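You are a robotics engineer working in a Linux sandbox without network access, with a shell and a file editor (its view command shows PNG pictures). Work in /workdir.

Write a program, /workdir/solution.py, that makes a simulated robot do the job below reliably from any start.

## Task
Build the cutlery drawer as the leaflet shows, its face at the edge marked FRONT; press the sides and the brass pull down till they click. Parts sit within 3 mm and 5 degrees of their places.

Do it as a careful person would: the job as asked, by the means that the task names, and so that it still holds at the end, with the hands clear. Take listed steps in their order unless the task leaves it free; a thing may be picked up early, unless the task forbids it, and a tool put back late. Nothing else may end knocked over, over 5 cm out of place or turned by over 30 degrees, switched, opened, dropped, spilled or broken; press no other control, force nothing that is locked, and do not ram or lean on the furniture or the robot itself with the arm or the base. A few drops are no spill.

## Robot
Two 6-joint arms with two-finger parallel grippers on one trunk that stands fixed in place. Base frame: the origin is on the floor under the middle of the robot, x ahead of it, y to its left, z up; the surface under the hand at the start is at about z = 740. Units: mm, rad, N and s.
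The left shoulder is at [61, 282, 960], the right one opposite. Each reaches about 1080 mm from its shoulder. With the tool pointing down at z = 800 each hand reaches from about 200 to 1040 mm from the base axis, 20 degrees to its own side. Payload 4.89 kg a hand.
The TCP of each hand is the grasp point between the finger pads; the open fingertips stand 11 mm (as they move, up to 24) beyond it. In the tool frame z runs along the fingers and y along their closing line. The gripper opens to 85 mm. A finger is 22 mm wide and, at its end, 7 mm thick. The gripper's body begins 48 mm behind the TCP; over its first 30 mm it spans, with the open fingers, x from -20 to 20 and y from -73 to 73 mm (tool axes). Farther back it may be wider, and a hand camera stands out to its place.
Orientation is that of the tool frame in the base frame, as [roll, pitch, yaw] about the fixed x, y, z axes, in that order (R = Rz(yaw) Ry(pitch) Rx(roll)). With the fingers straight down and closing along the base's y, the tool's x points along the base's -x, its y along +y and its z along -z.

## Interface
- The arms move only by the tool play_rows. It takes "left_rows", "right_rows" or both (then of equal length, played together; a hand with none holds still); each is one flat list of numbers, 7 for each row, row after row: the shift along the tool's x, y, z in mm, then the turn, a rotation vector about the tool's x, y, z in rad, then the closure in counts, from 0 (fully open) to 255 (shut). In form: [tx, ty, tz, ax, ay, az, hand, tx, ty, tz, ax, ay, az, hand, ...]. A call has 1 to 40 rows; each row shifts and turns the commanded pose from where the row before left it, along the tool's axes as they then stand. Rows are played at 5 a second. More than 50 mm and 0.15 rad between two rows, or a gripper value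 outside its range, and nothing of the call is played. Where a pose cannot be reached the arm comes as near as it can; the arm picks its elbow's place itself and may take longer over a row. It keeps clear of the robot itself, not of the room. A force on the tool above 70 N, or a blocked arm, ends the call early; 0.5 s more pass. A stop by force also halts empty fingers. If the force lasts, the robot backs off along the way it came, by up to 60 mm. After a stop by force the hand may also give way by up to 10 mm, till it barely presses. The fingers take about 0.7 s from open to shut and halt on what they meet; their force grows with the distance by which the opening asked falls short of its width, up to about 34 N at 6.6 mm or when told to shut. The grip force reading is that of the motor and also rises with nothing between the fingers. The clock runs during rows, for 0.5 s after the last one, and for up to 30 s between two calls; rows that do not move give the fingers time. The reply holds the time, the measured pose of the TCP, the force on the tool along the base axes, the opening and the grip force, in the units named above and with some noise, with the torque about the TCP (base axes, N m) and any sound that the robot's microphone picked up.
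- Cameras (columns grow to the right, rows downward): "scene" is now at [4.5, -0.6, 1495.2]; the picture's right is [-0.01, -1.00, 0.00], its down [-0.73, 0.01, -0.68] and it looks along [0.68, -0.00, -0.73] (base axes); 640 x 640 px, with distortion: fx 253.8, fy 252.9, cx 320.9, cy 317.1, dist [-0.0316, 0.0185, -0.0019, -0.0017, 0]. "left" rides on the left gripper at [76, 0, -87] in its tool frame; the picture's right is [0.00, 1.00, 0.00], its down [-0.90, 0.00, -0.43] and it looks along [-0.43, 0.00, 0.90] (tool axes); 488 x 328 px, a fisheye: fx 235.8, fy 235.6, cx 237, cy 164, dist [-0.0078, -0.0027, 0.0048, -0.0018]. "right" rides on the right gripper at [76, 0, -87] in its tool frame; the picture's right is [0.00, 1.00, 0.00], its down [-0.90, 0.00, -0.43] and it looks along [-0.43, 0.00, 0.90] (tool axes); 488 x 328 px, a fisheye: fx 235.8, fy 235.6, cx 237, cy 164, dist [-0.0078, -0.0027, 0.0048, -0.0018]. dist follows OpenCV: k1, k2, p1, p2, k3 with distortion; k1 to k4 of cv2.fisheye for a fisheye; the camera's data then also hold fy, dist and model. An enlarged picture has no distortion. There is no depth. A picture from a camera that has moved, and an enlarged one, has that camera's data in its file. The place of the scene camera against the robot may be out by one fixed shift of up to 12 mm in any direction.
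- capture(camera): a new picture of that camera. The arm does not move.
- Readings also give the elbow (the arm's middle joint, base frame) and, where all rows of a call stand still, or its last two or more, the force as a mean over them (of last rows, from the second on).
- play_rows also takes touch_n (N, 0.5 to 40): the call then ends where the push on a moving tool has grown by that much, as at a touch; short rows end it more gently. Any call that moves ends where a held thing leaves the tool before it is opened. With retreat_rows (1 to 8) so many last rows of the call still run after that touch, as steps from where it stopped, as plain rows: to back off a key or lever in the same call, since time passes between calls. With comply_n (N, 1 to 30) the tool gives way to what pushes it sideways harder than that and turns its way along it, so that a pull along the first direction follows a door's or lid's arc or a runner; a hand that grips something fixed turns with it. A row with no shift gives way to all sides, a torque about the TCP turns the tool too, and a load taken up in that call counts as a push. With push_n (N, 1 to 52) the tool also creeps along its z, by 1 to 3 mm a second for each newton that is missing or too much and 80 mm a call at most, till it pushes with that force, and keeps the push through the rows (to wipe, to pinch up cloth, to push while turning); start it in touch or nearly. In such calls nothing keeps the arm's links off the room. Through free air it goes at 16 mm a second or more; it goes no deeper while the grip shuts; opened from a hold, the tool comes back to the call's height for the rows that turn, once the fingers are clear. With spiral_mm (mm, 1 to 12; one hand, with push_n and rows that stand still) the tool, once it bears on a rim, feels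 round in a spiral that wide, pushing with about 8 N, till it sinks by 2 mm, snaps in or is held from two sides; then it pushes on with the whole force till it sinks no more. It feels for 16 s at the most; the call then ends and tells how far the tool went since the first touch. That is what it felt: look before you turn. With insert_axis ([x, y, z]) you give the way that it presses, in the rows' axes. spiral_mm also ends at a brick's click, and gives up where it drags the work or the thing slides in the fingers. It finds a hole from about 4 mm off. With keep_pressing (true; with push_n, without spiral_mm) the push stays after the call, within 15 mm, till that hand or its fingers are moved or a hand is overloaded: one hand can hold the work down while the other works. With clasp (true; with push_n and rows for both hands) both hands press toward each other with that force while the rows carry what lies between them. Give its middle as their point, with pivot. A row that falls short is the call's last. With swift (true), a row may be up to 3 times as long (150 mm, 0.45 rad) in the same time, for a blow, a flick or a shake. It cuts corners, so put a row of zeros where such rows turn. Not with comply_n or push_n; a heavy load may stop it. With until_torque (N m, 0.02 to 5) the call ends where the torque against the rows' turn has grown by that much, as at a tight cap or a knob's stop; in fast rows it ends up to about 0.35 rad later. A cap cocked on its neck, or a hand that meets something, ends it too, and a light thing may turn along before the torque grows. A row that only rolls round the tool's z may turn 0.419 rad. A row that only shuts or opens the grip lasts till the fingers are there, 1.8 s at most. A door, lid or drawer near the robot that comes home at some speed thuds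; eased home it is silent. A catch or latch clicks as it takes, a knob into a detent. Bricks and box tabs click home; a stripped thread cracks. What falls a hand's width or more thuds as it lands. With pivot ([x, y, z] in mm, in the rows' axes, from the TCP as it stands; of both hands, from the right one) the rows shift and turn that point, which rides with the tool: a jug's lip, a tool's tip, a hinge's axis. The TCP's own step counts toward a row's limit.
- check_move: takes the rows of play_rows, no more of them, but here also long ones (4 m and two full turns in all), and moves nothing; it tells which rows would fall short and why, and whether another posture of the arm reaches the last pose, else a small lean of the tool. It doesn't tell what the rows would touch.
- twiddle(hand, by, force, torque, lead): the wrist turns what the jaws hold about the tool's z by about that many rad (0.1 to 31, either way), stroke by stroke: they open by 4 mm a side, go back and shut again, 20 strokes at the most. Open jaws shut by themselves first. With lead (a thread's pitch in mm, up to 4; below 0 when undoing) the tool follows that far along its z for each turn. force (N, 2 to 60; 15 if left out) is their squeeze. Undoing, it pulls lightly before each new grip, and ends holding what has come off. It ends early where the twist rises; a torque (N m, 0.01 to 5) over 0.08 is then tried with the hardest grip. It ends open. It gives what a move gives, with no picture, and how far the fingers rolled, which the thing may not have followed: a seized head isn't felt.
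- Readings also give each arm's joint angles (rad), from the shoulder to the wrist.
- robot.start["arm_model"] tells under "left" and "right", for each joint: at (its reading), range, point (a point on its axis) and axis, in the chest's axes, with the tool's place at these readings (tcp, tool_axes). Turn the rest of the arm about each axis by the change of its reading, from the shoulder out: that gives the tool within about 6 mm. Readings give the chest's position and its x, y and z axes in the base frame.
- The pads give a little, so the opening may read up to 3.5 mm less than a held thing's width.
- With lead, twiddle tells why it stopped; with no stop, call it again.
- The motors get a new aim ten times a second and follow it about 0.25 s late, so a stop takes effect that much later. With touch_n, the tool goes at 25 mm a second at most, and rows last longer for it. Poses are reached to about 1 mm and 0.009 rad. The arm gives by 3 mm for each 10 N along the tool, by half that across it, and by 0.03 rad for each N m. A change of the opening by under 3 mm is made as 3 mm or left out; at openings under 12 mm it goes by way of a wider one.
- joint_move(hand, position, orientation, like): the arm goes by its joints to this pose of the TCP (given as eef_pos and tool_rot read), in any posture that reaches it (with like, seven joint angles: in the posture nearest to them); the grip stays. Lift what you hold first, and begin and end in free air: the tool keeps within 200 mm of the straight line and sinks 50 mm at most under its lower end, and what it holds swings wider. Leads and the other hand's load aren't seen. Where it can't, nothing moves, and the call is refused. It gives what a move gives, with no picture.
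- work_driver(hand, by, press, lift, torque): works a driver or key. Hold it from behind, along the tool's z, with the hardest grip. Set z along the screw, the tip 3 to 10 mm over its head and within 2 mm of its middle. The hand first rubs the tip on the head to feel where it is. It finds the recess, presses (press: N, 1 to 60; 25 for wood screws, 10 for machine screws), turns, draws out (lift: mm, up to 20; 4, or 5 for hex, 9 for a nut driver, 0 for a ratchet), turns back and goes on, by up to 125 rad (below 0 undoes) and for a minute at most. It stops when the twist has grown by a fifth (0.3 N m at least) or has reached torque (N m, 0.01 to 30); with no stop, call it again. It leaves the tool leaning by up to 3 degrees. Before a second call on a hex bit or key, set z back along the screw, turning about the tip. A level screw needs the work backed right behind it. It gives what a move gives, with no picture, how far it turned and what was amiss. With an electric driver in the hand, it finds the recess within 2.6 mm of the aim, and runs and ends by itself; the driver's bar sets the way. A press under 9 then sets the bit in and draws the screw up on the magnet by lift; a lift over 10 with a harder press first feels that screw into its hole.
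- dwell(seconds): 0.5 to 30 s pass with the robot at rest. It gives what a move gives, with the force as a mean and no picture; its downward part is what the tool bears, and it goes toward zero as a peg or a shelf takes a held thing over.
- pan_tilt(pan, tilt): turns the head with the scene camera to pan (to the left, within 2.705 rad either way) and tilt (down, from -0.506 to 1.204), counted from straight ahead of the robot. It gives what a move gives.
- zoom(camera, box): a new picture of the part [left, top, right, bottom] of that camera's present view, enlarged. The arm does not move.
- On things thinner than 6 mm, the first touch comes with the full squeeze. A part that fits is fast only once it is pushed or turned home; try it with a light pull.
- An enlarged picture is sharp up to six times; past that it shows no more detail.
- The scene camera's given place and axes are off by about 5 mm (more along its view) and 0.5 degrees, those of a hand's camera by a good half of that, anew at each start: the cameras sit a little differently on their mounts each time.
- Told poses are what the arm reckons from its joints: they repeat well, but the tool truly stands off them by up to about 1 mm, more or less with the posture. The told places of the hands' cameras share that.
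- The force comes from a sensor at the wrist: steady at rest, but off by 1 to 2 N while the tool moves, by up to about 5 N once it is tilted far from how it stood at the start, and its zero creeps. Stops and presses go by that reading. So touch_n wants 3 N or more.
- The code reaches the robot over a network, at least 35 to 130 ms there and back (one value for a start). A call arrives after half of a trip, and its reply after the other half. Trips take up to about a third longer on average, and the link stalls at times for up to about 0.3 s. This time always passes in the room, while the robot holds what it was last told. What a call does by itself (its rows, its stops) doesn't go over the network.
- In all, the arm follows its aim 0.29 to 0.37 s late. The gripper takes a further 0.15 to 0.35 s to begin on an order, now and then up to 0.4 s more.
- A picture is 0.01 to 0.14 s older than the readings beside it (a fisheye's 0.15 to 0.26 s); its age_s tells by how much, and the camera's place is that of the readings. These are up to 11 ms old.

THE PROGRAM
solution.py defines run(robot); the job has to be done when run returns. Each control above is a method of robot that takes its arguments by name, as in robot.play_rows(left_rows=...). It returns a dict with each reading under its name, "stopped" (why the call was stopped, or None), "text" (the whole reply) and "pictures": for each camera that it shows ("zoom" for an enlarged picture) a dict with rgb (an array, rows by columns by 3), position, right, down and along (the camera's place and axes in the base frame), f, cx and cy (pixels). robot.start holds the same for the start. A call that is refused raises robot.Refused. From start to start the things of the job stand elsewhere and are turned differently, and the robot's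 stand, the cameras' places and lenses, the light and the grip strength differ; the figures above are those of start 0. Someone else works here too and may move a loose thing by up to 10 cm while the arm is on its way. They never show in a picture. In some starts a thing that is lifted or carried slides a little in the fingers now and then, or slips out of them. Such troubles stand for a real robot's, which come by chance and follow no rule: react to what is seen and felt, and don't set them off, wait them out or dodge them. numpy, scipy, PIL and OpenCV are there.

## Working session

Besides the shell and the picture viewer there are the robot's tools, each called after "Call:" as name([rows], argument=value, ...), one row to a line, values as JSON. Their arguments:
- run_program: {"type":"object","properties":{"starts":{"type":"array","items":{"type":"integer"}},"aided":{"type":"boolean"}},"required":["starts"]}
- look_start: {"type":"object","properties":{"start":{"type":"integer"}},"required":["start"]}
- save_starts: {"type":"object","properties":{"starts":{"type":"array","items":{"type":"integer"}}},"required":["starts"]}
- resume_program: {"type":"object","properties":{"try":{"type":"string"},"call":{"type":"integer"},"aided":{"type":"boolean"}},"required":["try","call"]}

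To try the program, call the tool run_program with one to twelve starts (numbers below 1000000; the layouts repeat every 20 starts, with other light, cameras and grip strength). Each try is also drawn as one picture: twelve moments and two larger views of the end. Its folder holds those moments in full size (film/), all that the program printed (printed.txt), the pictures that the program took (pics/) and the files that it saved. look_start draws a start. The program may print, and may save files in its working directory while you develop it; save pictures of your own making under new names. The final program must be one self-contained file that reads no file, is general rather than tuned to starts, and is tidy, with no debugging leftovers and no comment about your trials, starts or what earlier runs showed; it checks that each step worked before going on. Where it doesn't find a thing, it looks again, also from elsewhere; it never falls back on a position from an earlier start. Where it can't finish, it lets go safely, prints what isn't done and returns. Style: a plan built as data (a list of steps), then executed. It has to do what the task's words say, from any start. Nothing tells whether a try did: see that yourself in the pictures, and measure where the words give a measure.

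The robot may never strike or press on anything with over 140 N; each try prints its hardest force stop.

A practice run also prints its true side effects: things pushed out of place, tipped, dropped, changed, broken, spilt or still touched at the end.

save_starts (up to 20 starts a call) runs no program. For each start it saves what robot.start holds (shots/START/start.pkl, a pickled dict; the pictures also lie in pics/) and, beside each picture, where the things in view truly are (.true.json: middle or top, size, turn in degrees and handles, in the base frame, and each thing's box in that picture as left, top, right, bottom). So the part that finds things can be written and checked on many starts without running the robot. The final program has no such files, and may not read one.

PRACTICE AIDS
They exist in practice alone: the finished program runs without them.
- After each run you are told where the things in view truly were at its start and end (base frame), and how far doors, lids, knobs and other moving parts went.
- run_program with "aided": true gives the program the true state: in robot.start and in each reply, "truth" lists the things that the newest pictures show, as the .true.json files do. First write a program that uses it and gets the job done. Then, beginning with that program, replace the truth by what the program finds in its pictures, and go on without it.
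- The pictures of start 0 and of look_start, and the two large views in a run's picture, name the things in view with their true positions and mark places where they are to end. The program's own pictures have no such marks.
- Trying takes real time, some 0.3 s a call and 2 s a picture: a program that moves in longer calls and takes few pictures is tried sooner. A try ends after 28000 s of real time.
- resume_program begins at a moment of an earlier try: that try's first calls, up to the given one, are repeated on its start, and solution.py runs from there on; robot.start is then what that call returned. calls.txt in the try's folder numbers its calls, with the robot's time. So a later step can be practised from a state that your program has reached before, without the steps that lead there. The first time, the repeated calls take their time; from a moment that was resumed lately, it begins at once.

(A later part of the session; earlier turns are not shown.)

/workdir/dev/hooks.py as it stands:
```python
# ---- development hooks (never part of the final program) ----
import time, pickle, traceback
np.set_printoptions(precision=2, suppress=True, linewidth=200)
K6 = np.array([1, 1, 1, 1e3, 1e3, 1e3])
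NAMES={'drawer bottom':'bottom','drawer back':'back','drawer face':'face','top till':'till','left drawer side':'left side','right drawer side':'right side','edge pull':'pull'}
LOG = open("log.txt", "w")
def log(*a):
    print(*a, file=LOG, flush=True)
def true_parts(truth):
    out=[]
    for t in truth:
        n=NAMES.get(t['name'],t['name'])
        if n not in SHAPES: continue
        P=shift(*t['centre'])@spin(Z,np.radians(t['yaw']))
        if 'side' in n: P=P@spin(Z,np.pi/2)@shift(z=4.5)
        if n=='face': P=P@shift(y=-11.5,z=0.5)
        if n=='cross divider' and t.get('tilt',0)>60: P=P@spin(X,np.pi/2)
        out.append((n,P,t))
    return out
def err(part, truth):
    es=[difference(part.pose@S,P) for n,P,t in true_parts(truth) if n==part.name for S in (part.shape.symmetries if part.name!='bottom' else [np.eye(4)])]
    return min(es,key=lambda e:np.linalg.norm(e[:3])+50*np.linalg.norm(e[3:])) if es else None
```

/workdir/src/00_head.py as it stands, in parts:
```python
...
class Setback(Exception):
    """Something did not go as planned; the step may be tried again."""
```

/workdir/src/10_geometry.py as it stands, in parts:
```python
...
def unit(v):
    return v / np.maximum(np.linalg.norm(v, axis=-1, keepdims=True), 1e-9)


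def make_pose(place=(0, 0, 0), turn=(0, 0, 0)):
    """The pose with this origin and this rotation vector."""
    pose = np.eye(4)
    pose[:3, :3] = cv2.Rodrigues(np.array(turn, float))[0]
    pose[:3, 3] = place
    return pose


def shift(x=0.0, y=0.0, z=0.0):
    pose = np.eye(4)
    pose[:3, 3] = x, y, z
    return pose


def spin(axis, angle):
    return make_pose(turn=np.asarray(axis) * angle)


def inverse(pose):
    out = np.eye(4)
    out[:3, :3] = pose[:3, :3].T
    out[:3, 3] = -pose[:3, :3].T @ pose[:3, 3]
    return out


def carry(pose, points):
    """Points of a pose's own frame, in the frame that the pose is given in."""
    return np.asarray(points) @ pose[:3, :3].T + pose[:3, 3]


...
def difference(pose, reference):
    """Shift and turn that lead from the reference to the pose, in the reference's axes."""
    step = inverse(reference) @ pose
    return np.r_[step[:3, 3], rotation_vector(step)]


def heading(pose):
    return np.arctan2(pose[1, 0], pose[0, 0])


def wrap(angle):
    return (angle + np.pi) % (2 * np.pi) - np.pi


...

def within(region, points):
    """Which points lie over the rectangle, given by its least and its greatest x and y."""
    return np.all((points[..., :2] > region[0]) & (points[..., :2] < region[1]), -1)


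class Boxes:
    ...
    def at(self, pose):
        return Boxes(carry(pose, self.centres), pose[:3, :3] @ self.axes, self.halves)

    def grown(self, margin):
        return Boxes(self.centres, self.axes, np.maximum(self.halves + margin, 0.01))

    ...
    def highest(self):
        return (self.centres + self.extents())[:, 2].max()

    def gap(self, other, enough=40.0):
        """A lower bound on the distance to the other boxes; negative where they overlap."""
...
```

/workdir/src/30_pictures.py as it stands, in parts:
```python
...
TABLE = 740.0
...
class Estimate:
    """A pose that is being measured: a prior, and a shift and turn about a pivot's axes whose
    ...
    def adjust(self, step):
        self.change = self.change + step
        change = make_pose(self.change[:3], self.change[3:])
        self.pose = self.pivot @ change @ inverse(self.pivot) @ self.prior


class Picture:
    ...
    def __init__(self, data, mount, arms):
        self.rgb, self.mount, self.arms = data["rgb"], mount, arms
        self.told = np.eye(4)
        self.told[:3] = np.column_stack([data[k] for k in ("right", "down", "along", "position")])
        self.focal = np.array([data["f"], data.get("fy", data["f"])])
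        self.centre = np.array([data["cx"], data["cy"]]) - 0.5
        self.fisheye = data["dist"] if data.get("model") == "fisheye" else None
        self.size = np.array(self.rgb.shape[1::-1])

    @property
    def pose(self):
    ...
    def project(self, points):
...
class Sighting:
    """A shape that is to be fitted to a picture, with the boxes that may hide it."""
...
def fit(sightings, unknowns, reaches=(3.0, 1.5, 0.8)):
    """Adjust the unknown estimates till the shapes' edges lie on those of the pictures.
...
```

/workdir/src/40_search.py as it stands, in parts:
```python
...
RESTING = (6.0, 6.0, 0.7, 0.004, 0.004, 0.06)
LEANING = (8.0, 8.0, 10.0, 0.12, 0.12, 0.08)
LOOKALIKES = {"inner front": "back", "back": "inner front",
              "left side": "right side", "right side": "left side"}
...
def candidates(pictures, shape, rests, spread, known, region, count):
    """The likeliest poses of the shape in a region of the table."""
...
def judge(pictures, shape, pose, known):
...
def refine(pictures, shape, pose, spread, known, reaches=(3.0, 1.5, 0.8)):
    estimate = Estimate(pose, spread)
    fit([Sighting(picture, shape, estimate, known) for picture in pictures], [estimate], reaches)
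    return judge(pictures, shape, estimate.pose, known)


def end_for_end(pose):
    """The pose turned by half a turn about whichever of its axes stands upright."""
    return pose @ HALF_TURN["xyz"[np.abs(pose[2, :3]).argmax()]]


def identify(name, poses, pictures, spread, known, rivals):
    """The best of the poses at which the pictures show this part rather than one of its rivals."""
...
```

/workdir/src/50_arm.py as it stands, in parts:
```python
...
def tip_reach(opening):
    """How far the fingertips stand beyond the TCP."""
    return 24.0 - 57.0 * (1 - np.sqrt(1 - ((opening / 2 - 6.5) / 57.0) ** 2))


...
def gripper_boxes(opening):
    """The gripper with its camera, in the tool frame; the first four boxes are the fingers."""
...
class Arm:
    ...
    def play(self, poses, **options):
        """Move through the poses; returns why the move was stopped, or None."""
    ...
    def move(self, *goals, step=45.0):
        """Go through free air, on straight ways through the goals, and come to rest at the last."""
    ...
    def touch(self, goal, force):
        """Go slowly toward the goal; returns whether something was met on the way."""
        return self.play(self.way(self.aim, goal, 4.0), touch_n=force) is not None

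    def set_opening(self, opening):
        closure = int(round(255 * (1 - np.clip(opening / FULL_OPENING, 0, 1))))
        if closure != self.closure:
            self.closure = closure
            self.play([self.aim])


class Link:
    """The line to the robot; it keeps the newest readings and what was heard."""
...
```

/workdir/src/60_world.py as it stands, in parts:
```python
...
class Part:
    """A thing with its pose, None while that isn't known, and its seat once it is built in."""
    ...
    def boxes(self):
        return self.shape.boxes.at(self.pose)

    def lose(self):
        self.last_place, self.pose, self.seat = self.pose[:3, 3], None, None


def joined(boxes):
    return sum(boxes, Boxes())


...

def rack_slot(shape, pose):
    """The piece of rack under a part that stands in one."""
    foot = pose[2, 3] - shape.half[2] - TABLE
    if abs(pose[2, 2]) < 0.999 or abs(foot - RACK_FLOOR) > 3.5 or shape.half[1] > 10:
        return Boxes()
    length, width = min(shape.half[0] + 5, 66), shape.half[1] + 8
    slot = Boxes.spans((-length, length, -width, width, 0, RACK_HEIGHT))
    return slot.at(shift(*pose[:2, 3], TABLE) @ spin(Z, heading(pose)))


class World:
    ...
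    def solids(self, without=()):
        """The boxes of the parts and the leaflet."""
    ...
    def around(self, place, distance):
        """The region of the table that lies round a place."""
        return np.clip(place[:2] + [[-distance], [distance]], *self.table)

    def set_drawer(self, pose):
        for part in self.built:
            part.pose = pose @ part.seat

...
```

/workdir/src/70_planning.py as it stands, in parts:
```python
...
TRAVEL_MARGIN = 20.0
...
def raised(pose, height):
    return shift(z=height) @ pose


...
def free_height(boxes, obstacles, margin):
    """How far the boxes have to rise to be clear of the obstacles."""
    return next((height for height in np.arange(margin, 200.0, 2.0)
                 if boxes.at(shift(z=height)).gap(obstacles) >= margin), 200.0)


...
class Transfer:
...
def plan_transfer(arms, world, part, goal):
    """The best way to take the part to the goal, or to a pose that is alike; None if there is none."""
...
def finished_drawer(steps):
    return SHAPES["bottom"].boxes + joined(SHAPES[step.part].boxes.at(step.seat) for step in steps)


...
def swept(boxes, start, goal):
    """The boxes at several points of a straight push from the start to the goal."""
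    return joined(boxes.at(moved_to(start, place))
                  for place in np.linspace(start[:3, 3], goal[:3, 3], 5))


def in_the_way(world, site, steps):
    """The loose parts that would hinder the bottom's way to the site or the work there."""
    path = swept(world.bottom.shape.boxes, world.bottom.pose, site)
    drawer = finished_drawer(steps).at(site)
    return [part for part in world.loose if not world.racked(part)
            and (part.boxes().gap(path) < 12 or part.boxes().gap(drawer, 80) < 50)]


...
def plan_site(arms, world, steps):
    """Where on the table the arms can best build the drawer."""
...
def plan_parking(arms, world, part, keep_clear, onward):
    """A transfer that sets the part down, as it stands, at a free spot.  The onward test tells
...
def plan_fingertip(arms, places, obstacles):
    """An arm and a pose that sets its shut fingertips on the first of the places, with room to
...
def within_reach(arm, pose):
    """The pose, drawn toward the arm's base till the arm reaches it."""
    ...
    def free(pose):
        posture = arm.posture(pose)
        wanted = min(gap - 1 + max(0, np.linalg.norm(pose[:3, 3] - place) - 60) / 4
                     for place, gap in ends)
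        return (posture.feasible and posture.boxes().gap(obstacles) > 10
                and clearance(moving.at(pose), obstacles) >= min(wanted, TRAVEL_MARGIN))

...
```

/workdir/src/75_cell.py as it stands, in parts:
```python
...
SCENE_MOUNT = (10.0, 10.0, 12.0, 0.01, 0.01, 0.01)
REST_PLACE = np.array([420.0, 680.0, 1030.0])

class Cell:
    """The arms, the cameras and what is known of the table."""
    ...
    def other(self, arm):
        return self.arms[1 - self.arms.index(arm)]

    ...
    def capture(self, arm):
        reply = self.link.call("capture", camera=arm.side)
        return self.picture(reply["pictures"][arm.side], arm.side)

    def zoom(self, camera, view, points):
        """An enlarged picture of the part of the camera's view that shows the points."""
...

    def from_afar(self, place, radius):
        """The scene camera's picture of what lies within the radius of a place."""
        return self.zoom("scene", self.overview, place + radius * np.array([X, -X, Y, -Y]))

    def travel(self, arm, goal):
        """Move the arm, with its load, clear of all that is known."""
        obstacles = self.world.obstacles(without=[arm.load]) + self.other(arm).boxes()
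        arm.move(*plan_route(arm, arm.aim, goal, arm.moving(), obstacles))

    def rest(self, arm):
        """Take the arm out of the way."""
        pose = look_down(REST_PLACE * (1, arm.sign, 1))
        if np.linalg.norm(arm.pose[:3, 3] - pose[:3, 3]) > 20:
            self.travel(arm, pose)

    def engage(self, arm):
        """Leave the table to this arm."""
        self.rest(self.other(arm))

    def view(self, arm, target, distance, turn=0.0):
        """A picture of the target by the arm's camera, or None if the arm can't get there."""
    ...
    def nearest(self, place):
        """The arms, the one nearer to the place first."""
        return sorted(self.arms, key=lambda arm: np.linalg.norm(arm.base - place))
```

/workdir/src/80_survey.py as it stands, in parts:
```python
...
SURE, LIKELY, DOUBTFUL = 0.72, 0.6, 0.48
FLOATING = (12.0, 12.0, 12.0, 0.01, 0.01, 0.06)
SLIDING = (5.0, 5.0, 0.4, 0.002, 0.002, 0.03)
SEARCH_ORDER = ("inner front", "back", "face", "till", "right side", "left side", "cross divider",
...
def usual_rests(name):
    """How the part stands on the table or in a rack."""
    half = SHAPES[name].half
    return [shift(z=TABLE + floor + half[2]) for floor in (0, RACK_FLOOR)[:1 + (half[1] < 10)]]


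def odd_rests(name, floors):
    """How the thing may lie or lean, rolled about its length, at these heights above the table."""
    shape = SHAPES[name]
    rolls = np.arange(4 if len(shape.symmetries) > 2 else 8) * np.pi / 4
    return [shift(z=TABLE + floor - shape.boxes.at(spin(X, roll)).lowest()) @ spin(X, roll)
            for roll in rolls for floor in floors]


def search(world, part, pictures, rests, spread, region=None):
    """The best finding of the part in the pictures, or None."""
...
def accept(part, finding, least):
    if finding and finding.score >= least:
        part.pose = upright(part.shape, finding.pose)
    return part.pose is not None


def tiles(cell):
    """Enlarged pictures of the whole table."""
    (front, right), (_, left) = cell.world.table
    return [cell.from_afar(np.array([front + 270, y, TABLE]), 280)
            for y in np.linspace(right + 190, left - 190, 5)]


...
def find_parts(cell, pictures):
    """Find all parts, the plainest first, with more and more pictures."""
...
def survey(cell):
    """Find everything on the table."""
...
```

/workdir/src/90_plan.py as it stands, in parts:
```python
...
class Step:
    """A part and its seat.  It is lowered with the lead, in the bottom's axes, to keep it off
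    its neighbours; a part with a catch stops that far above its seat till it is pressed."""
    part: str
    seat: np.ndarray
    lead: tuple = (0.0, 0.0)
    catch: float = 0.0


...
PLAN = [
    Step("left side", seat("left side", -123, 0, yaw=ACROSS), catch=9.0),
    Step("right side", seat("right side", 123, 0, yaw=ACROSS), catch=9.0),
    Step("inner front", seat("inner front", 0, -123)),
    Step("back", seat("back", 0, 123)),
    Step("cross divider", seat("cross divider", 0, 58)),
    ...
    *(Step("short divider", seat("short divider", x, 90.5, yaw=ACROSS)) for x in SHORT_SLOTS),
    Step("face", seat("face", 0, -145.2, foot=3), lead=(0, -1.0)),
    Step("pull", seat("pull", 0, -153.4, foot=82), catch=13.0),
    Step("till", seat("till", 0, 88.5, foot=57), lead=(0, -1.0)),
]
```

```bash
cd /workdir; cat >> src/80_survey.py <<'E'
def find(cell, part):
    """Find a part again that isn't where it was: first near there, then anywhere."""
    world, pictures = cell.world, []
    if part.last_place is not None:
        place = np.r_[part.last_place[:2], TABLE + 20]
        region, arms = world.around(place, 260), cell.nearest(place)
        for arm, turn, least in ((arms[0], 0.0, SURE), (arms[0], 1.3, LIKELY), (arms[1], 0.0, LIKELY),
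                                 (arms[0], -1.3, DOUBTFUL)):
            picture = cell.view(arm, place, 300, turn)
            if picture:
                pictures += [picture, cell.from_afar(place, 260)]
                findings = [search(world, part, pictures, rests, spread, region) for rests, spread in
                            ((usual_rests(part.name), RESTING), (odd_rests(part.name, (4, 24)), LEANING))]
                if accept(part, max(filter(None, findings), key=lambda f: f.score, default=None), least):
                    return
    for arm in cell.arms:
        cell.rest(arm)
    find_parts(cell, tiles(cell))
    if part.pose is None:
        raise Setback(f"the {part.name} isn't to be seen")


def confirm(world, part, pictures):
    """Measure a loose part from close by, and make sure that it is what and where it was."""
    twins = [other for other in world.loose if other.name == LOOKALIKES.get(part.name)]
    known, before = world.solids(without=[part]).grown(1.5), part.pose
    finding = identify(part.name, [before], pictures, CLOSE, known, [twin.name for twin in twins])
    if not finding or finding.score < DOUBTFUL:
        for unsure in [part] + ([] if finding else twins):
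            unsure.lose()
        raise Setback(f"the {part.name} isn't where it was")
    part.pose = min((finding.pose @ turn for turn in part.shape.symmetries),
                    key=lambda pose: apart(part.shape, pose, before))
    if apart(part.shape, part.pose, before) > 12:
        raise Setback(f"the {part.name} stands otherwise than it seemed")


def measure_drawer(world, pictures, hidden_by):
    """Fit the drawer, as far as it is built, to the pictures; search them if it has moved.
    Returns the sightings."""
    shape, before = world.drawer(), world.bottom.pose
    known = world.solids(without=world.built + hidden_by).grown(2) + joined(
        part.boxes().grown(4) for part in hidden_by)
    finding = refine(pictures, shape, before, SLIDING, known)
    if finding.score < DOUBTFUL:
        poses = candidates(pictures, shape, usual_rests("bottom"), RESTING, known,
                           world.around(before[:3, 3], 330), 6)
        poses = [pose if abs(wrap(heading(pose) - heading(before))) < np.pi / 2 else end_for_end(pose)
                 for pose in poses]
        finding = max([finding] + [refine(pictures, shape, pose, SLIDING, known) for pose in poses],
                      key=lambda found: found.score)
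    if finding.score < 0.35:
        raise Setback("the drawer isn't where it was")
    world.set_drawer(level(finding.pose))
    estimate = Estimate(world.bottom.pose, SLIDING)
    return [Sighting(picture, shape, estimate, known) for picture in pictures]


def measure_part(world, part, pictures, starts, spread, pivot, others=()):
    """Fit the part, from the best of several changes to start with, together with the other
    sightings.  Returns how well the pictures bear it out."""
    known = world.solids(without=[part]).grown(0.5)
    best = None
    for start in starts:
        estimate = Estimate(part.pose, spread, pivot)
        estimate.adjust(np.array(start, float))
        sightings = [Sighting(picture, part.shape, estimate, known) for picture in pictures]
        fit(sightings, [estimate])
        rating = (judge(pictures, part.shape, estimate.pose, known).score
                  - 0.01 * np.linalg.norm(estimate.change / estimate.spread))
        if best is None or rating > best[0]:
            best = rating, estimate, sightings
    rating, estimate, sightings = best
    drifting = [picture.mount for picture in pictures if picture.mount.drifts]
    fit([*sightings, *others], [estimate, *{other.estimate for other in others}, *drifting], (1.5, 0.8))
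    part.pose = estimate.pose
    return rating


E
cat > src/85_skills.py <<'E'
# ---------------------------------------------------------------------------------------------
# What the hands do
# ---------------------------------------------------------------------------------------------

HELD = (1.0, 0.3, 5.0, 0.008, 0.07, 0.005)
SLIPS = [(0, 0, sink, 0, tilt, 0) for sink in (0, -6) for tilt in (0, -0.06, 0.06)]
SEATED = (1.5, 1.5, 6.0, 0.03, 0.03, 0.01)
RISES = [(0, 0, rise, 0, 0, 0) for rise in (0, 5, 11)]
LOOK_DISTANCE = 110.0


def pictures_of(cell, arm, part, from_afar):
    """The hand's picture of the part, enlarged too if that is small, and the scene camera's."""
    pictures = [cell.capture(arm)]
    corners = part.shape.hull.at(part.pose).grown(12).corners()[0]
    if np.ptp(pictures[0].project(corners), axis=0).max() < 130:
        pictures.append(cell.zoom(arm.side, pictures[0], corners))
    if from_afar:
        pictures.append(cell.from_afar(part.pose[:3, 3] - 20 * Z, part.shape.half[0] + 60, drifts=True))
    return pictures


def stand_off(cell, opening, tool, margin=8.0):
    """The tool's pose, backed off till the fingers are clear of everything."""
    obstacles = cell.world.obstacles()
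    for back in np.arange(15.0, 120.0, 4.0):
        pose = tool @ shift(z=-back)
        if gripper_boxes(opening).at(pose).gap(obstacles) > margin:
            break
    return pose


def close_on(arm, part, grasp):
    """Slide the open fingers over the part and shut them on it."""
    start = arm.aim
    met = arm.touch(part.pose @ grasp.tool, 8)
    if not met:
        arm.set_opening(0)
    if met or abs(arm.opening - grasp.width) > 3.5:
        arm.set_opening(grasp.opening)
        arm.move(start, step=15.0)
        raise Setback(f"the {arm.side} hand got no hold of the {part.name}")
    error = difference(arm.pose, part.pose @ grasp.tool) * (1, 0, 1, 0, 1, 0)
    arm.load, arm.held_width = part, grasp.width
    arm.hold = inverse(grasp.tool @ make_pose(error[:3], error[3:]))


def pick(cell, arm, part, grasp):
    """Look at the part from above and from close by, take it and lift it clear."""
    cell.engage(arm)
    arm.set_opening(grasp.opening)
    cell.travel(arm, within_reach(arm, part.pose @ grasp.tool @ shift(z=-LOOK_DISTANCE)))
    pictures = pictures_of(cell, arm, part, from_afar=False)
    confirm(cell.world, part, pictures)
    cell.travel(arm, stand_off(cell, grasp.opening, part.pose @ grasp.tool))
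    pictures += pictures_of(cell, arm, part, from_afar=False)
    confirm(cell.world, part, pictures)
    arm.move(stand_off(cell, grasp.opening, part.pose @ grasp.tool))
    close_on(arm, part, grasp)
    lift(cell, arm, TRAVEL_MARGIN - 4)


def lift(cell, arm, margin):
    """Raise the load straight up till it is free."""
    part = arm.load
    height = free_height(part.boxes(), cell.world.obstacles(without=[part]), 6.0) + margin - 6
    arm.move(raised(arm.aim, height), step=14.0)


def measure_load(cell, arm, with_drawer):
    """Measure how the load sits in the fingers, in which it may have slid."""
    world, part, tool = cell.world, arm.load, arm.pose
    pictures = pictures_of(cell, arm, part, from_afar=True)
    drawer = measure_drawer(world, pictures, [part]) if with_drawer else []
    pivot = shift(*tool[:3, 3]) @ spin(Z, np.arctan2(-tool[0, 1], tool[1, 1]))
    measure_part(world, part, pictures, SLIPS, HELD, pivot, drawer)
    arm.hold = inverse(tool) @ part.pose
    if drawer:
        world.set_drawer(level(drawer[0].estimate.pose))


def let_go(cell, arm, opening):
    """Open the fingers and draw them off the part."""
    arm.load = None
    arm.set_opening(opening)
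    arm.move(stand_off(cell, opening, arm.aim), step=15.0)


def set_down(cell, arm, goal, opening):
    """Carry the load to a place on the table and leave it there."""
    part = arm.load
    cell.travel(arm, raised(goal, TRAVEL_MARGIN + 5) @ inverse(arm.hold))
    measure_load(cell, arm, with_drawer=False)
    arm.move(raised(goal, 8) @ inverse(arm.hold))
    arm.touch(raised(goal, -6) @ inverse(arm.hold), 4)
    part.pose = goal
    let_go(cell, arm, opening)


def insert(cell, arm, step, seat):
    """Hold the load over its seat, line it up by sight and lower it in."""
    world, part = cell.world, arm.load
    built = joined(other.shape.boxes.at(other.seat) for other in world.built)
    entry = free_height(part.shape.boxes.at(seat), built, 2.0)

    def tool_at(height):
        lead = shift(y=-step.lead * np.clip(height / entry, 0, 1), z=height)
        return world.bottom.pose @ lead @ seat @ inverse(arm.hold)

    cell.travel(arm, tool_at(entry + 23))
    for _ in range(3):
        measure_load(cell, arm, with_drawer=True)
        for _ in range(4):
            arm.move(tool_at(entry + 3))
            expected = inverse(world.bottom.pose) @ part.pose
            measure_load(cell, arm, with_drawer=True)
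            if apart(part.shape, inverse(world.bottom.pose) @ part.pose, expected) < 1.5:
                break
        arm.move(tool_at(entry + 3))
        arm.touch(tool_at(-3), 10)
        short = (inverse(world.bottom.pose) @ part.pose)[2, 3] - seat[2, 3]
        log('short', short, 'entry', entry, arm.force, cell.link.readings['text'][-200:])
        if short < min(step.catch + 3, entry - 4):
            return
        arm.move(raised(arm.aim, entry + 12 - short), step=14.0)
    raise Setback(f"the {part.name} doesn't go in")


def fingertip_on(cell, places):
    """Set shut fingertips on the first of the places; returns their arm."""
    arm, pose = plan_fingertip(cell.arms, places, cell.world.obstacles())
    cell.engage(arm)
    arm.set_opening(0)
    cell.travel(arm, raised(pose, 15))
    if not arm.touch(raised(pose, -15), 5):
        arm.move(raised(pose, 15))
        raise Setback("there was nothing to press on")
    return arm


def press(cell, place, force):
    """Press down on a place with the fingertips; returns their arm."""
    arm = fingertip_on(cell, [place])
    start = arm.aim
    log('touch at', carry(arm.pose, tip_reach(0) * Z) - place)
    arm.play([arm.aim] * 10, push_n=force)
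    log('pressed', carry(arm.pose, tip_reach(0) * Z) - place, arm.force, cell.link.readings['text'][-300:])
    arm.move(raised(start, 15), step=15.0)
    return arm


def inspect(cell, arm, part, seat):
    """Look at a part in its seat; returns how far its worst corner is from where it belongs."""
    world = cell.world
    cell.travel(arm, within_reach(arm, arm.aim @ shift(z=-60)))
    pictures = pictures_of(cell, arm, part, from_afar=True)
    drawer = measure_drawer(world, pictures, [part])
    part.pose = world.bottom.pose @ seat
    rating = measure_part(world, part, pictures, RISES, SEATED, part.pose, drawer)
    world.set_drawer(level(drawer[0].estimate.pose))
    log('inspect', rating, difference(part.pose, world.bottom.pose @ seat) * K6)
    if rating < 0.35:
        part.lose()
        raise Setback(f"the {part.name} isn't in its seat")
    return apart(part.shape, part.pose, world.bottom.pose @ seat)


def drag_bottom(cell, site):
    """Draw the bottom over the table with the fingertips."""
    world = cell.world
    way = site[:3, 3] - world.bottom.pose[:3, 3]
    place = carry(world.bottom.pose, world.bottom.shape.half[2] * Z) + 60 * unit(way)
    arm = fingertip_on(cell, [place, place + way])
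    arm.play([arm.aim] * 3 + arm.way(arm.aim, shift(*way) @ arm.aim, 5.0)[:36], push_n=20)
    arm.move(raised(arm.aim, 30), step=15.0)
    world.set_drawer(shift(*way) @ world.bottom.pose)
    picture = cell.view(arm, world.bottom.pose[:3, 3], 280)
    measure_drawer(world, [picture or cell.from_afar(world.bottom.pose[:3, 3], 250)], [])


E
python3 - <<'E'
p='/workdir/src/10_geometry.py'; s=open(p).read()
s=s.replace('''def within(region''','''def level(pose):
    """The pose without its tilt."""
    return shift(*pose[:3, 3]) @ spin(Z, heading(pose))


def within(region''')
open(p,'w').write(s)
p='/workdir/src/60_world.py'; s=open(p).read()
s=s.replace('''def rack_slot''','''def apart(shape, pose, other):
    """How far the shape's corners move, at the most, from one pose to the other."""
    corners = shape.hull.corners()[0]
    return np.linalg.norm(carry(pose, corners) - carry(other, corners), axis=1).max()


def rack_slot''')
open(p,'w').write(s)
p='/workdir/src/80_survey.py'; s=open(p).read()
s=s.replace("SLIDING = ","CLOSE = (4.0, 4.0, 2.0, 0.03, 0.03, 0.04)\nSLIDING = ")
s=s.replace("    drifting = [picture.mount for picture in pictures if picture.mount.drifts]\n","    drifting = [picture.mount for picture in pictures if picture.drifts]\n")
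open(p,'w').write(s)
p='/workdir/src/30_pictures.py'; s=open(p).read()
s=s.replace('''        self.size = np.array(self.rgb.shape[1::-1])
''','''        self.size = np.array(self.rgb.shape[1::-1])
        self.drifts = False
''')
open(p,'w').write(s)
p='/workdir/src/75_cell.py'; s=open(p).read()
s=s.replace('''    def from_afar(self, place, radius):
        """The scene camera's picture of what lies within the radius of a place."""
        return self.zoom("scene", self.overview, place + radius * np.array([X, -X, Y, -Y]))
''','''    def from_afar(self, place, radius, drifts=False):
        """The scene camera's picture of what lies within the radius of a place.  One that
        drifts may be shifted a little to agree with a hand's pictures."""
        picture = self.zoom("scene", self.overview, place + radius * np.array([X, -X, Y, -Y]))
        if drifts:
            picture.mount, picture.drifts = Estimate(picture.mount.pose, SCENE_DRIFT), True
        return picture
''')
s=s.replace("REST_PLACE =","SCENE_DRIFT = (1.5, 1.5, 2.0, 0.0005, 0.0005, 0.002)\nREST_PLACE =")
open(p,'w').write(s)
p='/workdir/src/90_plan.py'; s=open(p).read()
s=s.replace('''    """A part and its seat.  It is lowered with the lead, in the bottom's axes, to keep it off
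    its neighbours; a part with a catch stops that far above its seat till it is pressed."""''','''    """A part and its seat.  It starts down that far in front of it by the lead, to keep it off
    its neighbours; a part with a catch stops that far above its seat till it is pressed."""''')
s=s.replace("lead: tuple = (0.0, 0.0)","lead: float = 0.0").replace('foot=3), lead=(0, -1.0))','foot=3), lead=2.5)').replace('0, 88.5, foot=57), lead=(0, -1.0))','0, 88, foot=57), lead=1.5)')
open(p,'w').write(s)
E
cat > src/95_run.py <<'E'
ATTEMPTS = 8


def holder(cell, part):
    return next((arm for arm in cell.arms if arm.load is part), None)


def park(cell, part, keep_clear, onward):
    transfer = plan_parking(cell.arms, cell.world, part, keep_clear, onward)
    if transfer is None:
        raise Setback(f"there is no place to set the {part.name} down")
    pick(cell, transfer.arm, part, transfer.grasp)
    set_down(cell, transfer.arm, transfer.goal, transfer.grasp.opening)


def prepare(cell):
    world = cell.world
    site = plan_site(cell.arms, world, PLAN)
    log('site', site[:2, 3] - world.bottom.pose[:2, 3])
    clear = swept(world.bottom.shape.boxes, world.bottom.pose, site).grown(-30) + finished_drawer(PLAN).at(site)
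    for part in in_the_way(world, site, PLAN):
        park(cell, part, clear, lambda pose: True)
    if np.linalg.norm(site[:2, 3] - world.bottom.pose[:2, 3]) > 10:
        drag_bottom(cell, site)


def build_in(cell, step):
    world = cell.world
    part = next(part for part in world.parts if part.name == step.part and part.seat is None)
    for _ in range(ATTEMPTS):
        try:
            if part.pose is None:
                find(cell, part)
            transfer = plan_transfer(cell.arms, world, part, world.bottom.pose @ step.seat)
            if transfer is None:
                def onward(pose):
                    return plan_transfer(cell.arms, world, Part(part.name, pose), world.bottom.pose @ step.seat)
                park(cell, part, finished_drawer(PLAN).at(world.bottom.pose), onward)
                continue
            arm, seat = transfer.arm, inverse(world.bottom.pose) @ transfer.goal
            log('transfer', arm.side, transfer.cost)
            pick(cell, arm, part, transfer.grasp)
            insert(cell, arm, step, seat)
            let_go(cell, arm, transfer.grasp.opening)
            top = carry(world.bottom.pose @ step.seat, part.shape.half[2] * Z)
            if step.catch:
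                arm = press(cell, np.r_[top[:2], part.boxes().highest()], 50)
            off = inspect(cell, arm, part, seat)
            log('off', off, 'clicks', cell.link.clicks)
            part.seat = step.seat
            world.set_drawer(world.bottom.pose)
            return
        except Setback as setback:
            log('SETBACK', setback)
            print(setback)
            if holder(cell, part):
                raise


def run(robot):
    cell = Cell(robot, [step.part for step in PLAN])
    survey(cell)
    prepare(cell)
    for step in PLAN:
        build_in(cell, step)
E
cat > dev/hooks2.py <<'E'
# ---- tracing ----
CELL = []
def _truth(): return CELL[0].link.readings.get('truth') or []
def _now(): return '%.0f' % CELL[0].link.readings['time_s']
CALLS=[0]
_call = Link.call
def _call2(self, control, **a):
    CALLS[0] += 1
    r = _call(self, control, **a)
    if r['stopped'] or any(w in r['text'] for w in ('click', 'thud', 'crack')): log('   call', CALLS[0], control, '|', r['stopped'], '|', [l for l in r['text'].split('\n') if any(w in l for w in ('click','thud','crack'))])
    return r
Link.call = _call2
_init = Cell.__init__
def _init2(self, *a):
    _init(self, *a); CELL.append(self)
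Cell.__init__ = _init2
SHOTS = []
_pic = Cell.picture
def _pic2(self, data, camera):
    p = _pic(self, data, camera); p.data, p.cam, p.n = data, camera, CALLS[0]; return p
Cell.picture = _pic2
def trace(name, after=None):
    f = globals()[name]
    def g(*a, **k):
        log(f'[{_now()}s #{CALLS[0]} cpu{time.process_time():.0f}]', name, *[getattr(x, 'name', None) or getattr(x, 'part', None) or getattr(x, 'side', '') for x in a if not isinstance(x,(Cell,World))])
        r = f(*a, **k)
        if after: after(r, *a)
        return r
    globals()[name] = g
def _e(part):
    e = err(part, _truth()) if part.pose is not None else None
    return None if e is None else (e * K6).round(1)
def _snap(tag, world, part, pictures):
    pickle.dump(dict(tag=tag, part=world.parts.index(part), truth=_truth(), pics=[(p.data, p.cam, p.mount.pose, (p.arms.centres, p.arms.axes, p.arms.halves)) for p in pictures],
        parts=[(p.name, p.pose, p.seat) for p in world.parts + [world.leaflet]], racks=(world.racks.centres, world.racks.axes, world.racks.halves), table=world.table, tools=[a.pose for a in CELL[0].arms]), open(f'snap_{CALLS[0]:03d}_{tag}.pkl', 'wb'))
_confirm = confirm
def confirm(world, part, pictures):
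    b = part.pose; _snap('confirm', world, part, pictures)
    _confirm(world, part, pictures)
    log('   confirm', (difference(part.pose, b) * K6).round(1), 'err', _e(part))
_mp = measure_part
def measure_part(world, part, pictures, starts, spread, pivot, others=()):
    b = part.pose; _snap('measure', world, part, pictures)
    r = _mp(world, part, pictures, starts, spread, pivot, others)
    log('   part %.2f' % r, (difference(part.pose, b) * K6).round(1), 'err', _e(part), 'drawer', *([(difference(others[0].estimate.pose, LASTB[0]) * K6).round(1)[[0,1,2,5]]] if others else []))
    return r
LASTB=[None]
_md = measure_drawer
def measure_drawer(world, pictures, hidden_by):
    LASTB[0] = world.bottom.pose
    return _md(world, pictures, hidden_by)
for _n in ('survey', 'prepare', 'build_in', 'find', 'pick', 'set_down', 'insert', 'press', 'inspect', 'drag_bottom', 'let_go'):
    if _n in globals(): trace(_n)
_run = run
def run(robot):
    try:
        _run(robot)
    except Exception:
        log(traceback.format_exc()); print('EXC', traceback.format_exc()[-300:])
    log('end', _now(), CALLS[0], 'cpu', time.process_time())
E
bash dev/build.sh dev/hooks.py dev/hooks2.py
```

```text
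(no output)
```

Call:
run_program(starts=[56], aided=true)

```text
start 56: the program ran to its end; ended at 1151 s after 751 calls; force stops 1, the hardest at 70 N; side effects: none; picture: runs/014_start56/film.png
truly, at the start (base frame, mm): drawer bottom middle [708.0, -55.0, 746.0], turned -87.0 degrees; inner front middle [625.0, -395.0, 784.0], turned -90.0 degrees; drawer back middle [670.0, -395.0, 784.0], turned -90.0 degrees; cross divider middle [580.0, -395.0, 772.0], turned -90.0 degrees; long divider middle [715.0, 210.0, 772.0], turned 0.0 degrees; long divider middle [715.0, 248.0, 772.0], turned 0.0 degrees; long divider middle [715.0, 286.0, 772.0], turned 0.0 degrees; short divider middle [669.0, 324.0, 772.0], turned 0.0 degrees; short divider middle [761.0, 324.0, 772.0], turned 0.0 degrees; drawer face middle [732.0, -395.0, 797.0], turned -90.0 degrees; top till middle [838.0, -354.0, 751.0], turned -110.0 degrees; left drawer side middle [715.0, 169.0, 779.0], turned -90.0 degrees; right drawer side middle [715.0, 125.0, 779.0], turned -90.0 degrees; edge pull middle [775.0, 401.0, 748.0], turned 86.0 degrees
truly, at the end (base frame, mm): drawer bottom middle [677.0, -72.0, 746.0], turned -86.0 degrees; inner front middle [554.0, -81.0, 786.0], turned -86.0 degrees; drawer back middle [800.0, -64.0, 786.0], turned -86.0 degrees; cross divider middle [735.0, -69.0, 774.0], turned -86.0 degrees; long divider middle [644.0, -75.0, 774.0], turned 4.0 degrees; long divider middle [648.0, -133.0, 774.0], turned 4.0 degrees; long divider middle [641.0, -17.0, 774.0], turned 4.0 degrees; drawer face middle [544.0, -82.0, 790.0], turned -86.0 degrees; top till middle [753.0, -67.0, 808.0], turned -86.0 degrees; left drawer side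 middle [669.0, 51.0, 782.0], turned -86.0 degrees; right drawer side middle [686.0, -195.0, 782.0], turned -86.0 degrees; edge pull middle [523.0, -83.0, 829.0], turned -86.0 degrees; leaflet middle [1014.0, 0.0, 873.0], turned -93.0 degrees
the left hand was stopped: stopped in row 3 (left hand): the held thing left the tool; the commanded pose is now the measured one
the pull isn't where it was
the pull isn't to be seen
the pull isn't to be seen
the pull isn't to be seen
the pull isn't to be seen
the pull isn't to be seen
the pull isn't to be seen
```

```bash
cd /workdir; cut -c1-260 runs/014_start56/log.txt | head -120
```

```text
[0s #0 cpu1] survey
[54s #31 cpu37] prepare
site [-45. -20.]
[54s #31 cpu38] drag_bottom 
   call 35 play_rows | stopped in row 6 (right hand): the force on the tool changed by as much as was asked; the commanded pose now lies on the row's line, as far along as the tool got | []
[100s #40 cpu38] build_in left side
transfer right 0.022810365152502954
[100s #40 cpu38] pick right left side 
   confirm [-0.5 -0.5  1.6 -6.5  9.4 -1. ] err [0.2 0.2 2.  0.8 8.8 0.9]
   confirm [ -2.6  -2.    1.7 -54.6  -4.3  -0.5] err [ -2.3  -1.9   3.7 -53.8   4.5   0.6]
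[113s #50 cpu38] insert right left side 
   part 0.83 [ 0.1 -0.3 -2.1  2.5  8.5  2.4] err [-1.5 -0.2  1.1  2.1  7.9 -1.8] drawer [ 0.4  5.7 -1.1  0.9]
   part 0.81 [ 0.   0.2 -0.1 -1.2  3.2 -1.8] err [-2.1 -0.8  1.1 -0.3  2.1 -2.6] drawer [-0.  -0.1 -0.  -0.5]
   call 58 play_rows | stopped in row 4 (right hand): the force on the tool changed by as much as was asked; the commanded pose now lies on the row's line, as far along as the tool got | []
short 10.540395688917215 entry 12.0 [ 0.  -0.3  1.2]  1.0]]
head pan, tilt: [-0.124, 0.941]
stopped in row 4 (right hand): the force on the tool changed by as much as was asked; the commanded pose now lies on the row's line, as far along as the tool got
   part 0.80 [ 0.3 -0.5  0.1 -2.   0.6  0.3] err [-1.4  0.   0.7 -2.4  2.6 -2.3] drawer [ 0.2 -0.   0.1  0.2]
   part 0.83 [ 0.5  0.4  0.  -0.7 -8.3 -1.5] err [ -0.8  -0.1   0.9  -5.1 -11.6  -3.9] drawer [-0.3 -0.2 -0.2 -0.2]
   part 0.82 [ 0.2 -0.1  0.2 -0.1  5.   0.7] err [-0.9 -0.8  0.8 -3.1  1.4 -3.2] drawer [ 0.2  0.5  0.3 -0. ]
   call 69 play_rows | stopped in row 5 (right hand): the force on the tool changed by as much as was asked; the commanded pose now lies on the row's line, as far along as the tool got | []
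short 2.8761731432730357 entry 12.0 [-0.1 -0.3  0.7]  1.0]]
head pan, tilt: [-0.124, 0.941]
stopped in row 5 (right hand): the force on the tool changed by as much as was asked; the commanded pose now lies on the row's line, as far along as the tool got
[128s #69 cpu41] let_go right 
[131s #71 cpu41] press  
   call 74 play_rows | stopped in row 7 (right hand): the force on the tool changed by as much as was asked; the commanded pose now lies on the row's line, as far along as the tool got | []
touch at [ 0.14 -0.39 -1.77]
pressed [-0.06 -0.19 -3.27] [-10.9  -8.2  49.9] , 0.784, 0.0, 1.253, 2.039, 1.571, 0.319]
right_elbow: [321.8, -273.0, 1260.9]
right joints allow a turn about the tool's z of: [2.618, -3.316]
chest position: [-1.4, 0.0, 959.9]
chest axes: [[1.0, 0.0, 0.0014], [0.0, 1.0, 0.0003], [-0.0014, -0.0003, 1.0]]
head pan, tilt: [-0.124, 0.941]
heard: snap
[142s #78 cpu41] inspect right left side 
   part 0.88 [-0.2 -0.1  0.7 12.3 -0.5  2.8] err [ 0.2  0.6 -0.4 12.3 -0.5 -3.1] drawer [-0.6  0.6 -0.3 -4. ]
inspect 0.8829829570466466 [-0.14  0.06  0.95 12.25 -0.5   2.7 ]
off 1.4043660701181626 clicks 0
[143s #81 cpu41] build_in right side
transfer right 0.06816434898275038
[143s #81 cpu41] pick right right side 
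   confirm [-1.2  0.2  2.  19.   5.3  0.6] err [-0.5  0.7  2.2 19.9  5.4  1.5]
   confirm [-1.8  1.1  0.9 38.  -5.8 -0.4] err [-2.3  1.7  3.2 57.9 -0.4  1. ]
[154s #90 cpu41] insert right right side 
   part 0.78 [ 1.4 -0.2 -1.1 -2.8  3.8 -1.2] err [-0.6 -0.7  0.8 -6.4  8.4 -8.4] drawer [ 0.6 -0.4  0.7  1.2]
   part 0.73 [ 0.6 -0.3 -0.6 -0.8 -2.5  1.1] err [-0.7 -0.3  0.3  5.  -9.1 -1.3] drawer [ 0.1 -0.1 -0.2 -0.6]
   call 100 play_rows | stopped in row 5 (right hand): the force on the tool changed by as much as was asked; the commanded pose now lies on the row's line, as far along as the tool got | []
short 2.1432343908601297 entry 12.0 [ 0.3 -1.1  1.7]  1.0]]
head pan, tilt: [-0.124, 0.941]
stopped in row 5 (right hand): the force on the tool changed by as much as was asked; the commanded pose now lies on the row's line, as far along as the tool got
[165s #100 cpu42] let_go right 
[168s #102 cpu42] press  
   call 105 play_rows | stopped in row 6 (right hand): the force on the tool changed by as much as was asked; the commanded pose now lies on the row's line, as far along as the tool got | []
touch at [ 0.16 -0.3  -0.25]
pressed [-0.32 -0.1  -1.85] [-12.5  -4.2  50.5] , 0.564, 0.0, 1.649, 2.215, 1.569, 0.293]
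right_elbow: [284.1, -380.9, 1319.2]
right joints allow a turn about the tool's z of: [2.618, -3.316]
chest position: [-1.1, 0.2, 960.1]
chest axes: [[1.0, 0.0, 0.0014], [0.0, 1.0, -0.0003], [-0.0014, 0.0003, 1.0]]
head pan, tilt: [-0.124, 0.941]
heard: snap
[178s #109 cpu43] inspect right right side 
   part 0.78 [-0.4 -1.1  0.6  1.2  0.2 -2.1] err [-0.2 -0.5 -0.2  1.2  0.2 -6.9] drawer [-1.2  0.3  0.2  0.1]
inspect 0.7826633569603031 [-0.2  -1.04  0.54  1.19  0.22 -1.72]
off 1.4195855837560158 clicks 0
[179s #112 cpu43] build_in inner front
transfer right 0.07761008488681578
[179s #112 cpu43] pick right inner front 
   confirm [ 0.3 -0.2  1.4 -0.3  7.2 -3. ] err [ 0.2  0.6  1.5  1.2  9.5 -0.2]
   confirm [-0.2  0.5 -0.9 32.3 -8.1  2.2] err [-0.   1.1  0.6 33.5  1.4  1.8]
[194s #122 cpu43] insert right inner front 
   part 0.84 [ 0.2  0.1  0.4 -2.4 -0.3 -0.8] err [-0.5  0.1  0.8 -0.8 -5.1 10. ] drawer [0.6 0.5 0.3 0.8]
   part 0.87 [-0.1 -0.1  0.1 -0.3 -0.7 -0.1] err [-0.4 -0.   1.4 -1.  -5.8  9.9] drawer [ 0.1 -0.1  0.3  0. ]
   call 131 play_rows | stopped in row 20 (right hand): the force on the tool changed by as much as was asked; the commanded pose now lies on the row's line, as far along as the tool got | []
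short 0.7482096827583291 entry 70.0 [ 0.  -0.2  1. ] 1.0]]
head pan, tilt: [-0.124, 0.941]
stopped in row 20 (right hand): the force on the tool changed by as much as was asked; the commanded pose now lies on the row's line, as far along as the tool got
[206s #131 cpu44] let_go right 
[209s #133 cpu44] inspect right inner front 
   part 0.81 [-0.3  0.1  0.9 -0.6  0.3 -2.4] err [ 0.2 -0.2  1.2 -0.6  0.3 -5.9] drawer [-0.1  0.4  0.   0.4]
inspect 0.8137300026987554 [-0.18 -0.22  0.79 -0.64  0.34 -1.9 ]
off 0.91012964056301 clicks 0
[210s #136 cpu45] build_in back
transfer right 3.337334325316032
[210s #136 cpu45] pick right back 
   confirm [-0.4 -0.3  1.3  1.1  8.3 -0.1] err [-0.4  0.6  1.2  1.6  9.2  1.5]
   confirm [ -1.5  -1.4   1.7 -37.    2.4  -0.5] err [ -1.9  -0.8   2.9 -35.4  11.6   1.2]
[222s #145 cpu45] insert right back 
   part 0.78 [  1.4   0.4  -2.6  15.3 -10.8   0.9] err [ -0.3   0.2   0.3  16.9 -11.3   9.7] drawer [ 0.2  0.4 -1.1 -0.6]
   part 0.78 [-0.1  0.  -0.3  4.1  0.4 -0.5] err [ 0.  -0.3  0.5  4.8  1.1  9.4] drawer [-0.1  0.2 -0.2 -0.5]
   call 154 play_rows | stopped in row 4 (right hand): the force on the tool changed by as much as was asked; the commanded pose now lies on the row's line, as far along as the tool got | []
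short 69.10791038194293 entry 70.0 [ 0.5 -0.4  1.2]  1.0]]
head pan, tilt: [-0.124, 0.941]
stopped in row 4 (right hand): the force on the tool changed by as much as was asked; the commanded pose now lies on the row's line, as far along as the tool got
   part 0.78 [ 0.8  0.1  0.2 -4.7 -1.5 -0.8] err [-0.5  0.1  0.5  0.1 -0.4  8.6] drawer [ 0.5 -0.1  0.2  0.7]
   part 0.77 [-0.6  0.1  0.1 -0.8  1.2  0.3] err [ 0.   0.4  0.5 -0.7  0.8  0.4] drawer [-0.5  0.3 -0.  -0.3]
   call 163 play_rows | stopped in row 13 (right hand): the force on the tool changed by as much as was asked; the commanded pose now lies on the row's line, as far along as the tool got | []
short 32.66183985599491 entry 70.0 [0.  0.8 1.6] 1.0]]
head pan, tilt: [-0.124, 0.941]
stopped in row 13 (right hand): the force on the tool changed by as much as was asked; the commanded pose now lies on the row's line, as far along as the tool got
   part 0.23 [  3.4  -0.1  -5.   -1.  -75.4  -0.5] err [ -4.4   0.7  -8.3  -2.8 -83.6  -1. ] drawer [ 0.3 -0.2 -0.   0.1]
   part 0.26 [  3.7  -0.2   1.2  -1.3 -75.5  -0.2] err [ -1.9   0.1  -6.5  -6.3 -75.   -8.8] drawer [-0.1 -0.3  0.  -0. ]
   part 0.33 [  2.6  -0.    0.1  -1.  -73.9   2.6] err [  0.5   0.   -5.6  -2.4 -76.   -6.8] drawer [-0.3  0.2 -0.4 -0.4]
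   part 0.39 [  0.4   0.1   1.5   0.5 -38.    1.1] err [  0.7   0.9  -4.4   0.3 -41.   -4. ] drawer [ 0.1 -0.3  0.3 -0.4]
   part 0.43 [-0.4  0.1  0.3 -0.5 -8.8  0.8] err [  0.2   0.4  -4.3  -1.9 -10.8  -4.7] drawer [-0.1 -0.2  0.   0.5]
short -1.9997542999244615 entry 70.0 [-0.9 -1.5  3.2] ht joints allow a turn about the tool's z of: [1.222, -4.712]
chest position: [-0.1, -0.1, 960.1]
chest axes: [[1.0, 0.0, 0.0001], [0.0, 1.0, 0.0], [-0.0001, 0.0, 1.0]]
head pan, tilt: [-0.124, 0.941]
[254s #181 cpu49] let_go right 
[258s #183 cpu49] inspect right back 
   part 0.90 [-0.5 -1.  -0.2 -2.2 -0.5 -0.2] err [-0.3  0.  -0.5 -2.2 -0.5 -3.9] drawer [-0.3  0.2  0.4  1.9]
inspect 0.8965639933653815 [-0.34 -0.69 -0.11 -2.19 -0.47 -0.96]
off 0.9402770989763214 clicks 0
[259s #186 cpu49] build_in cross divider
transfer right 1.2111211030266003
[259s #186 cpu49] pick right cross divider 
   confirm [-0.3 -0.4  0.6  0.2  1.2 -1.7] err [-0.3  0.6  0.9  2.2  3.   0.7]
   confirm [-0.2  0.3  0.6 28.3  5.2 -0.1] err [-0.6  0.9  1.5 30.4  8.2  0.5]
```

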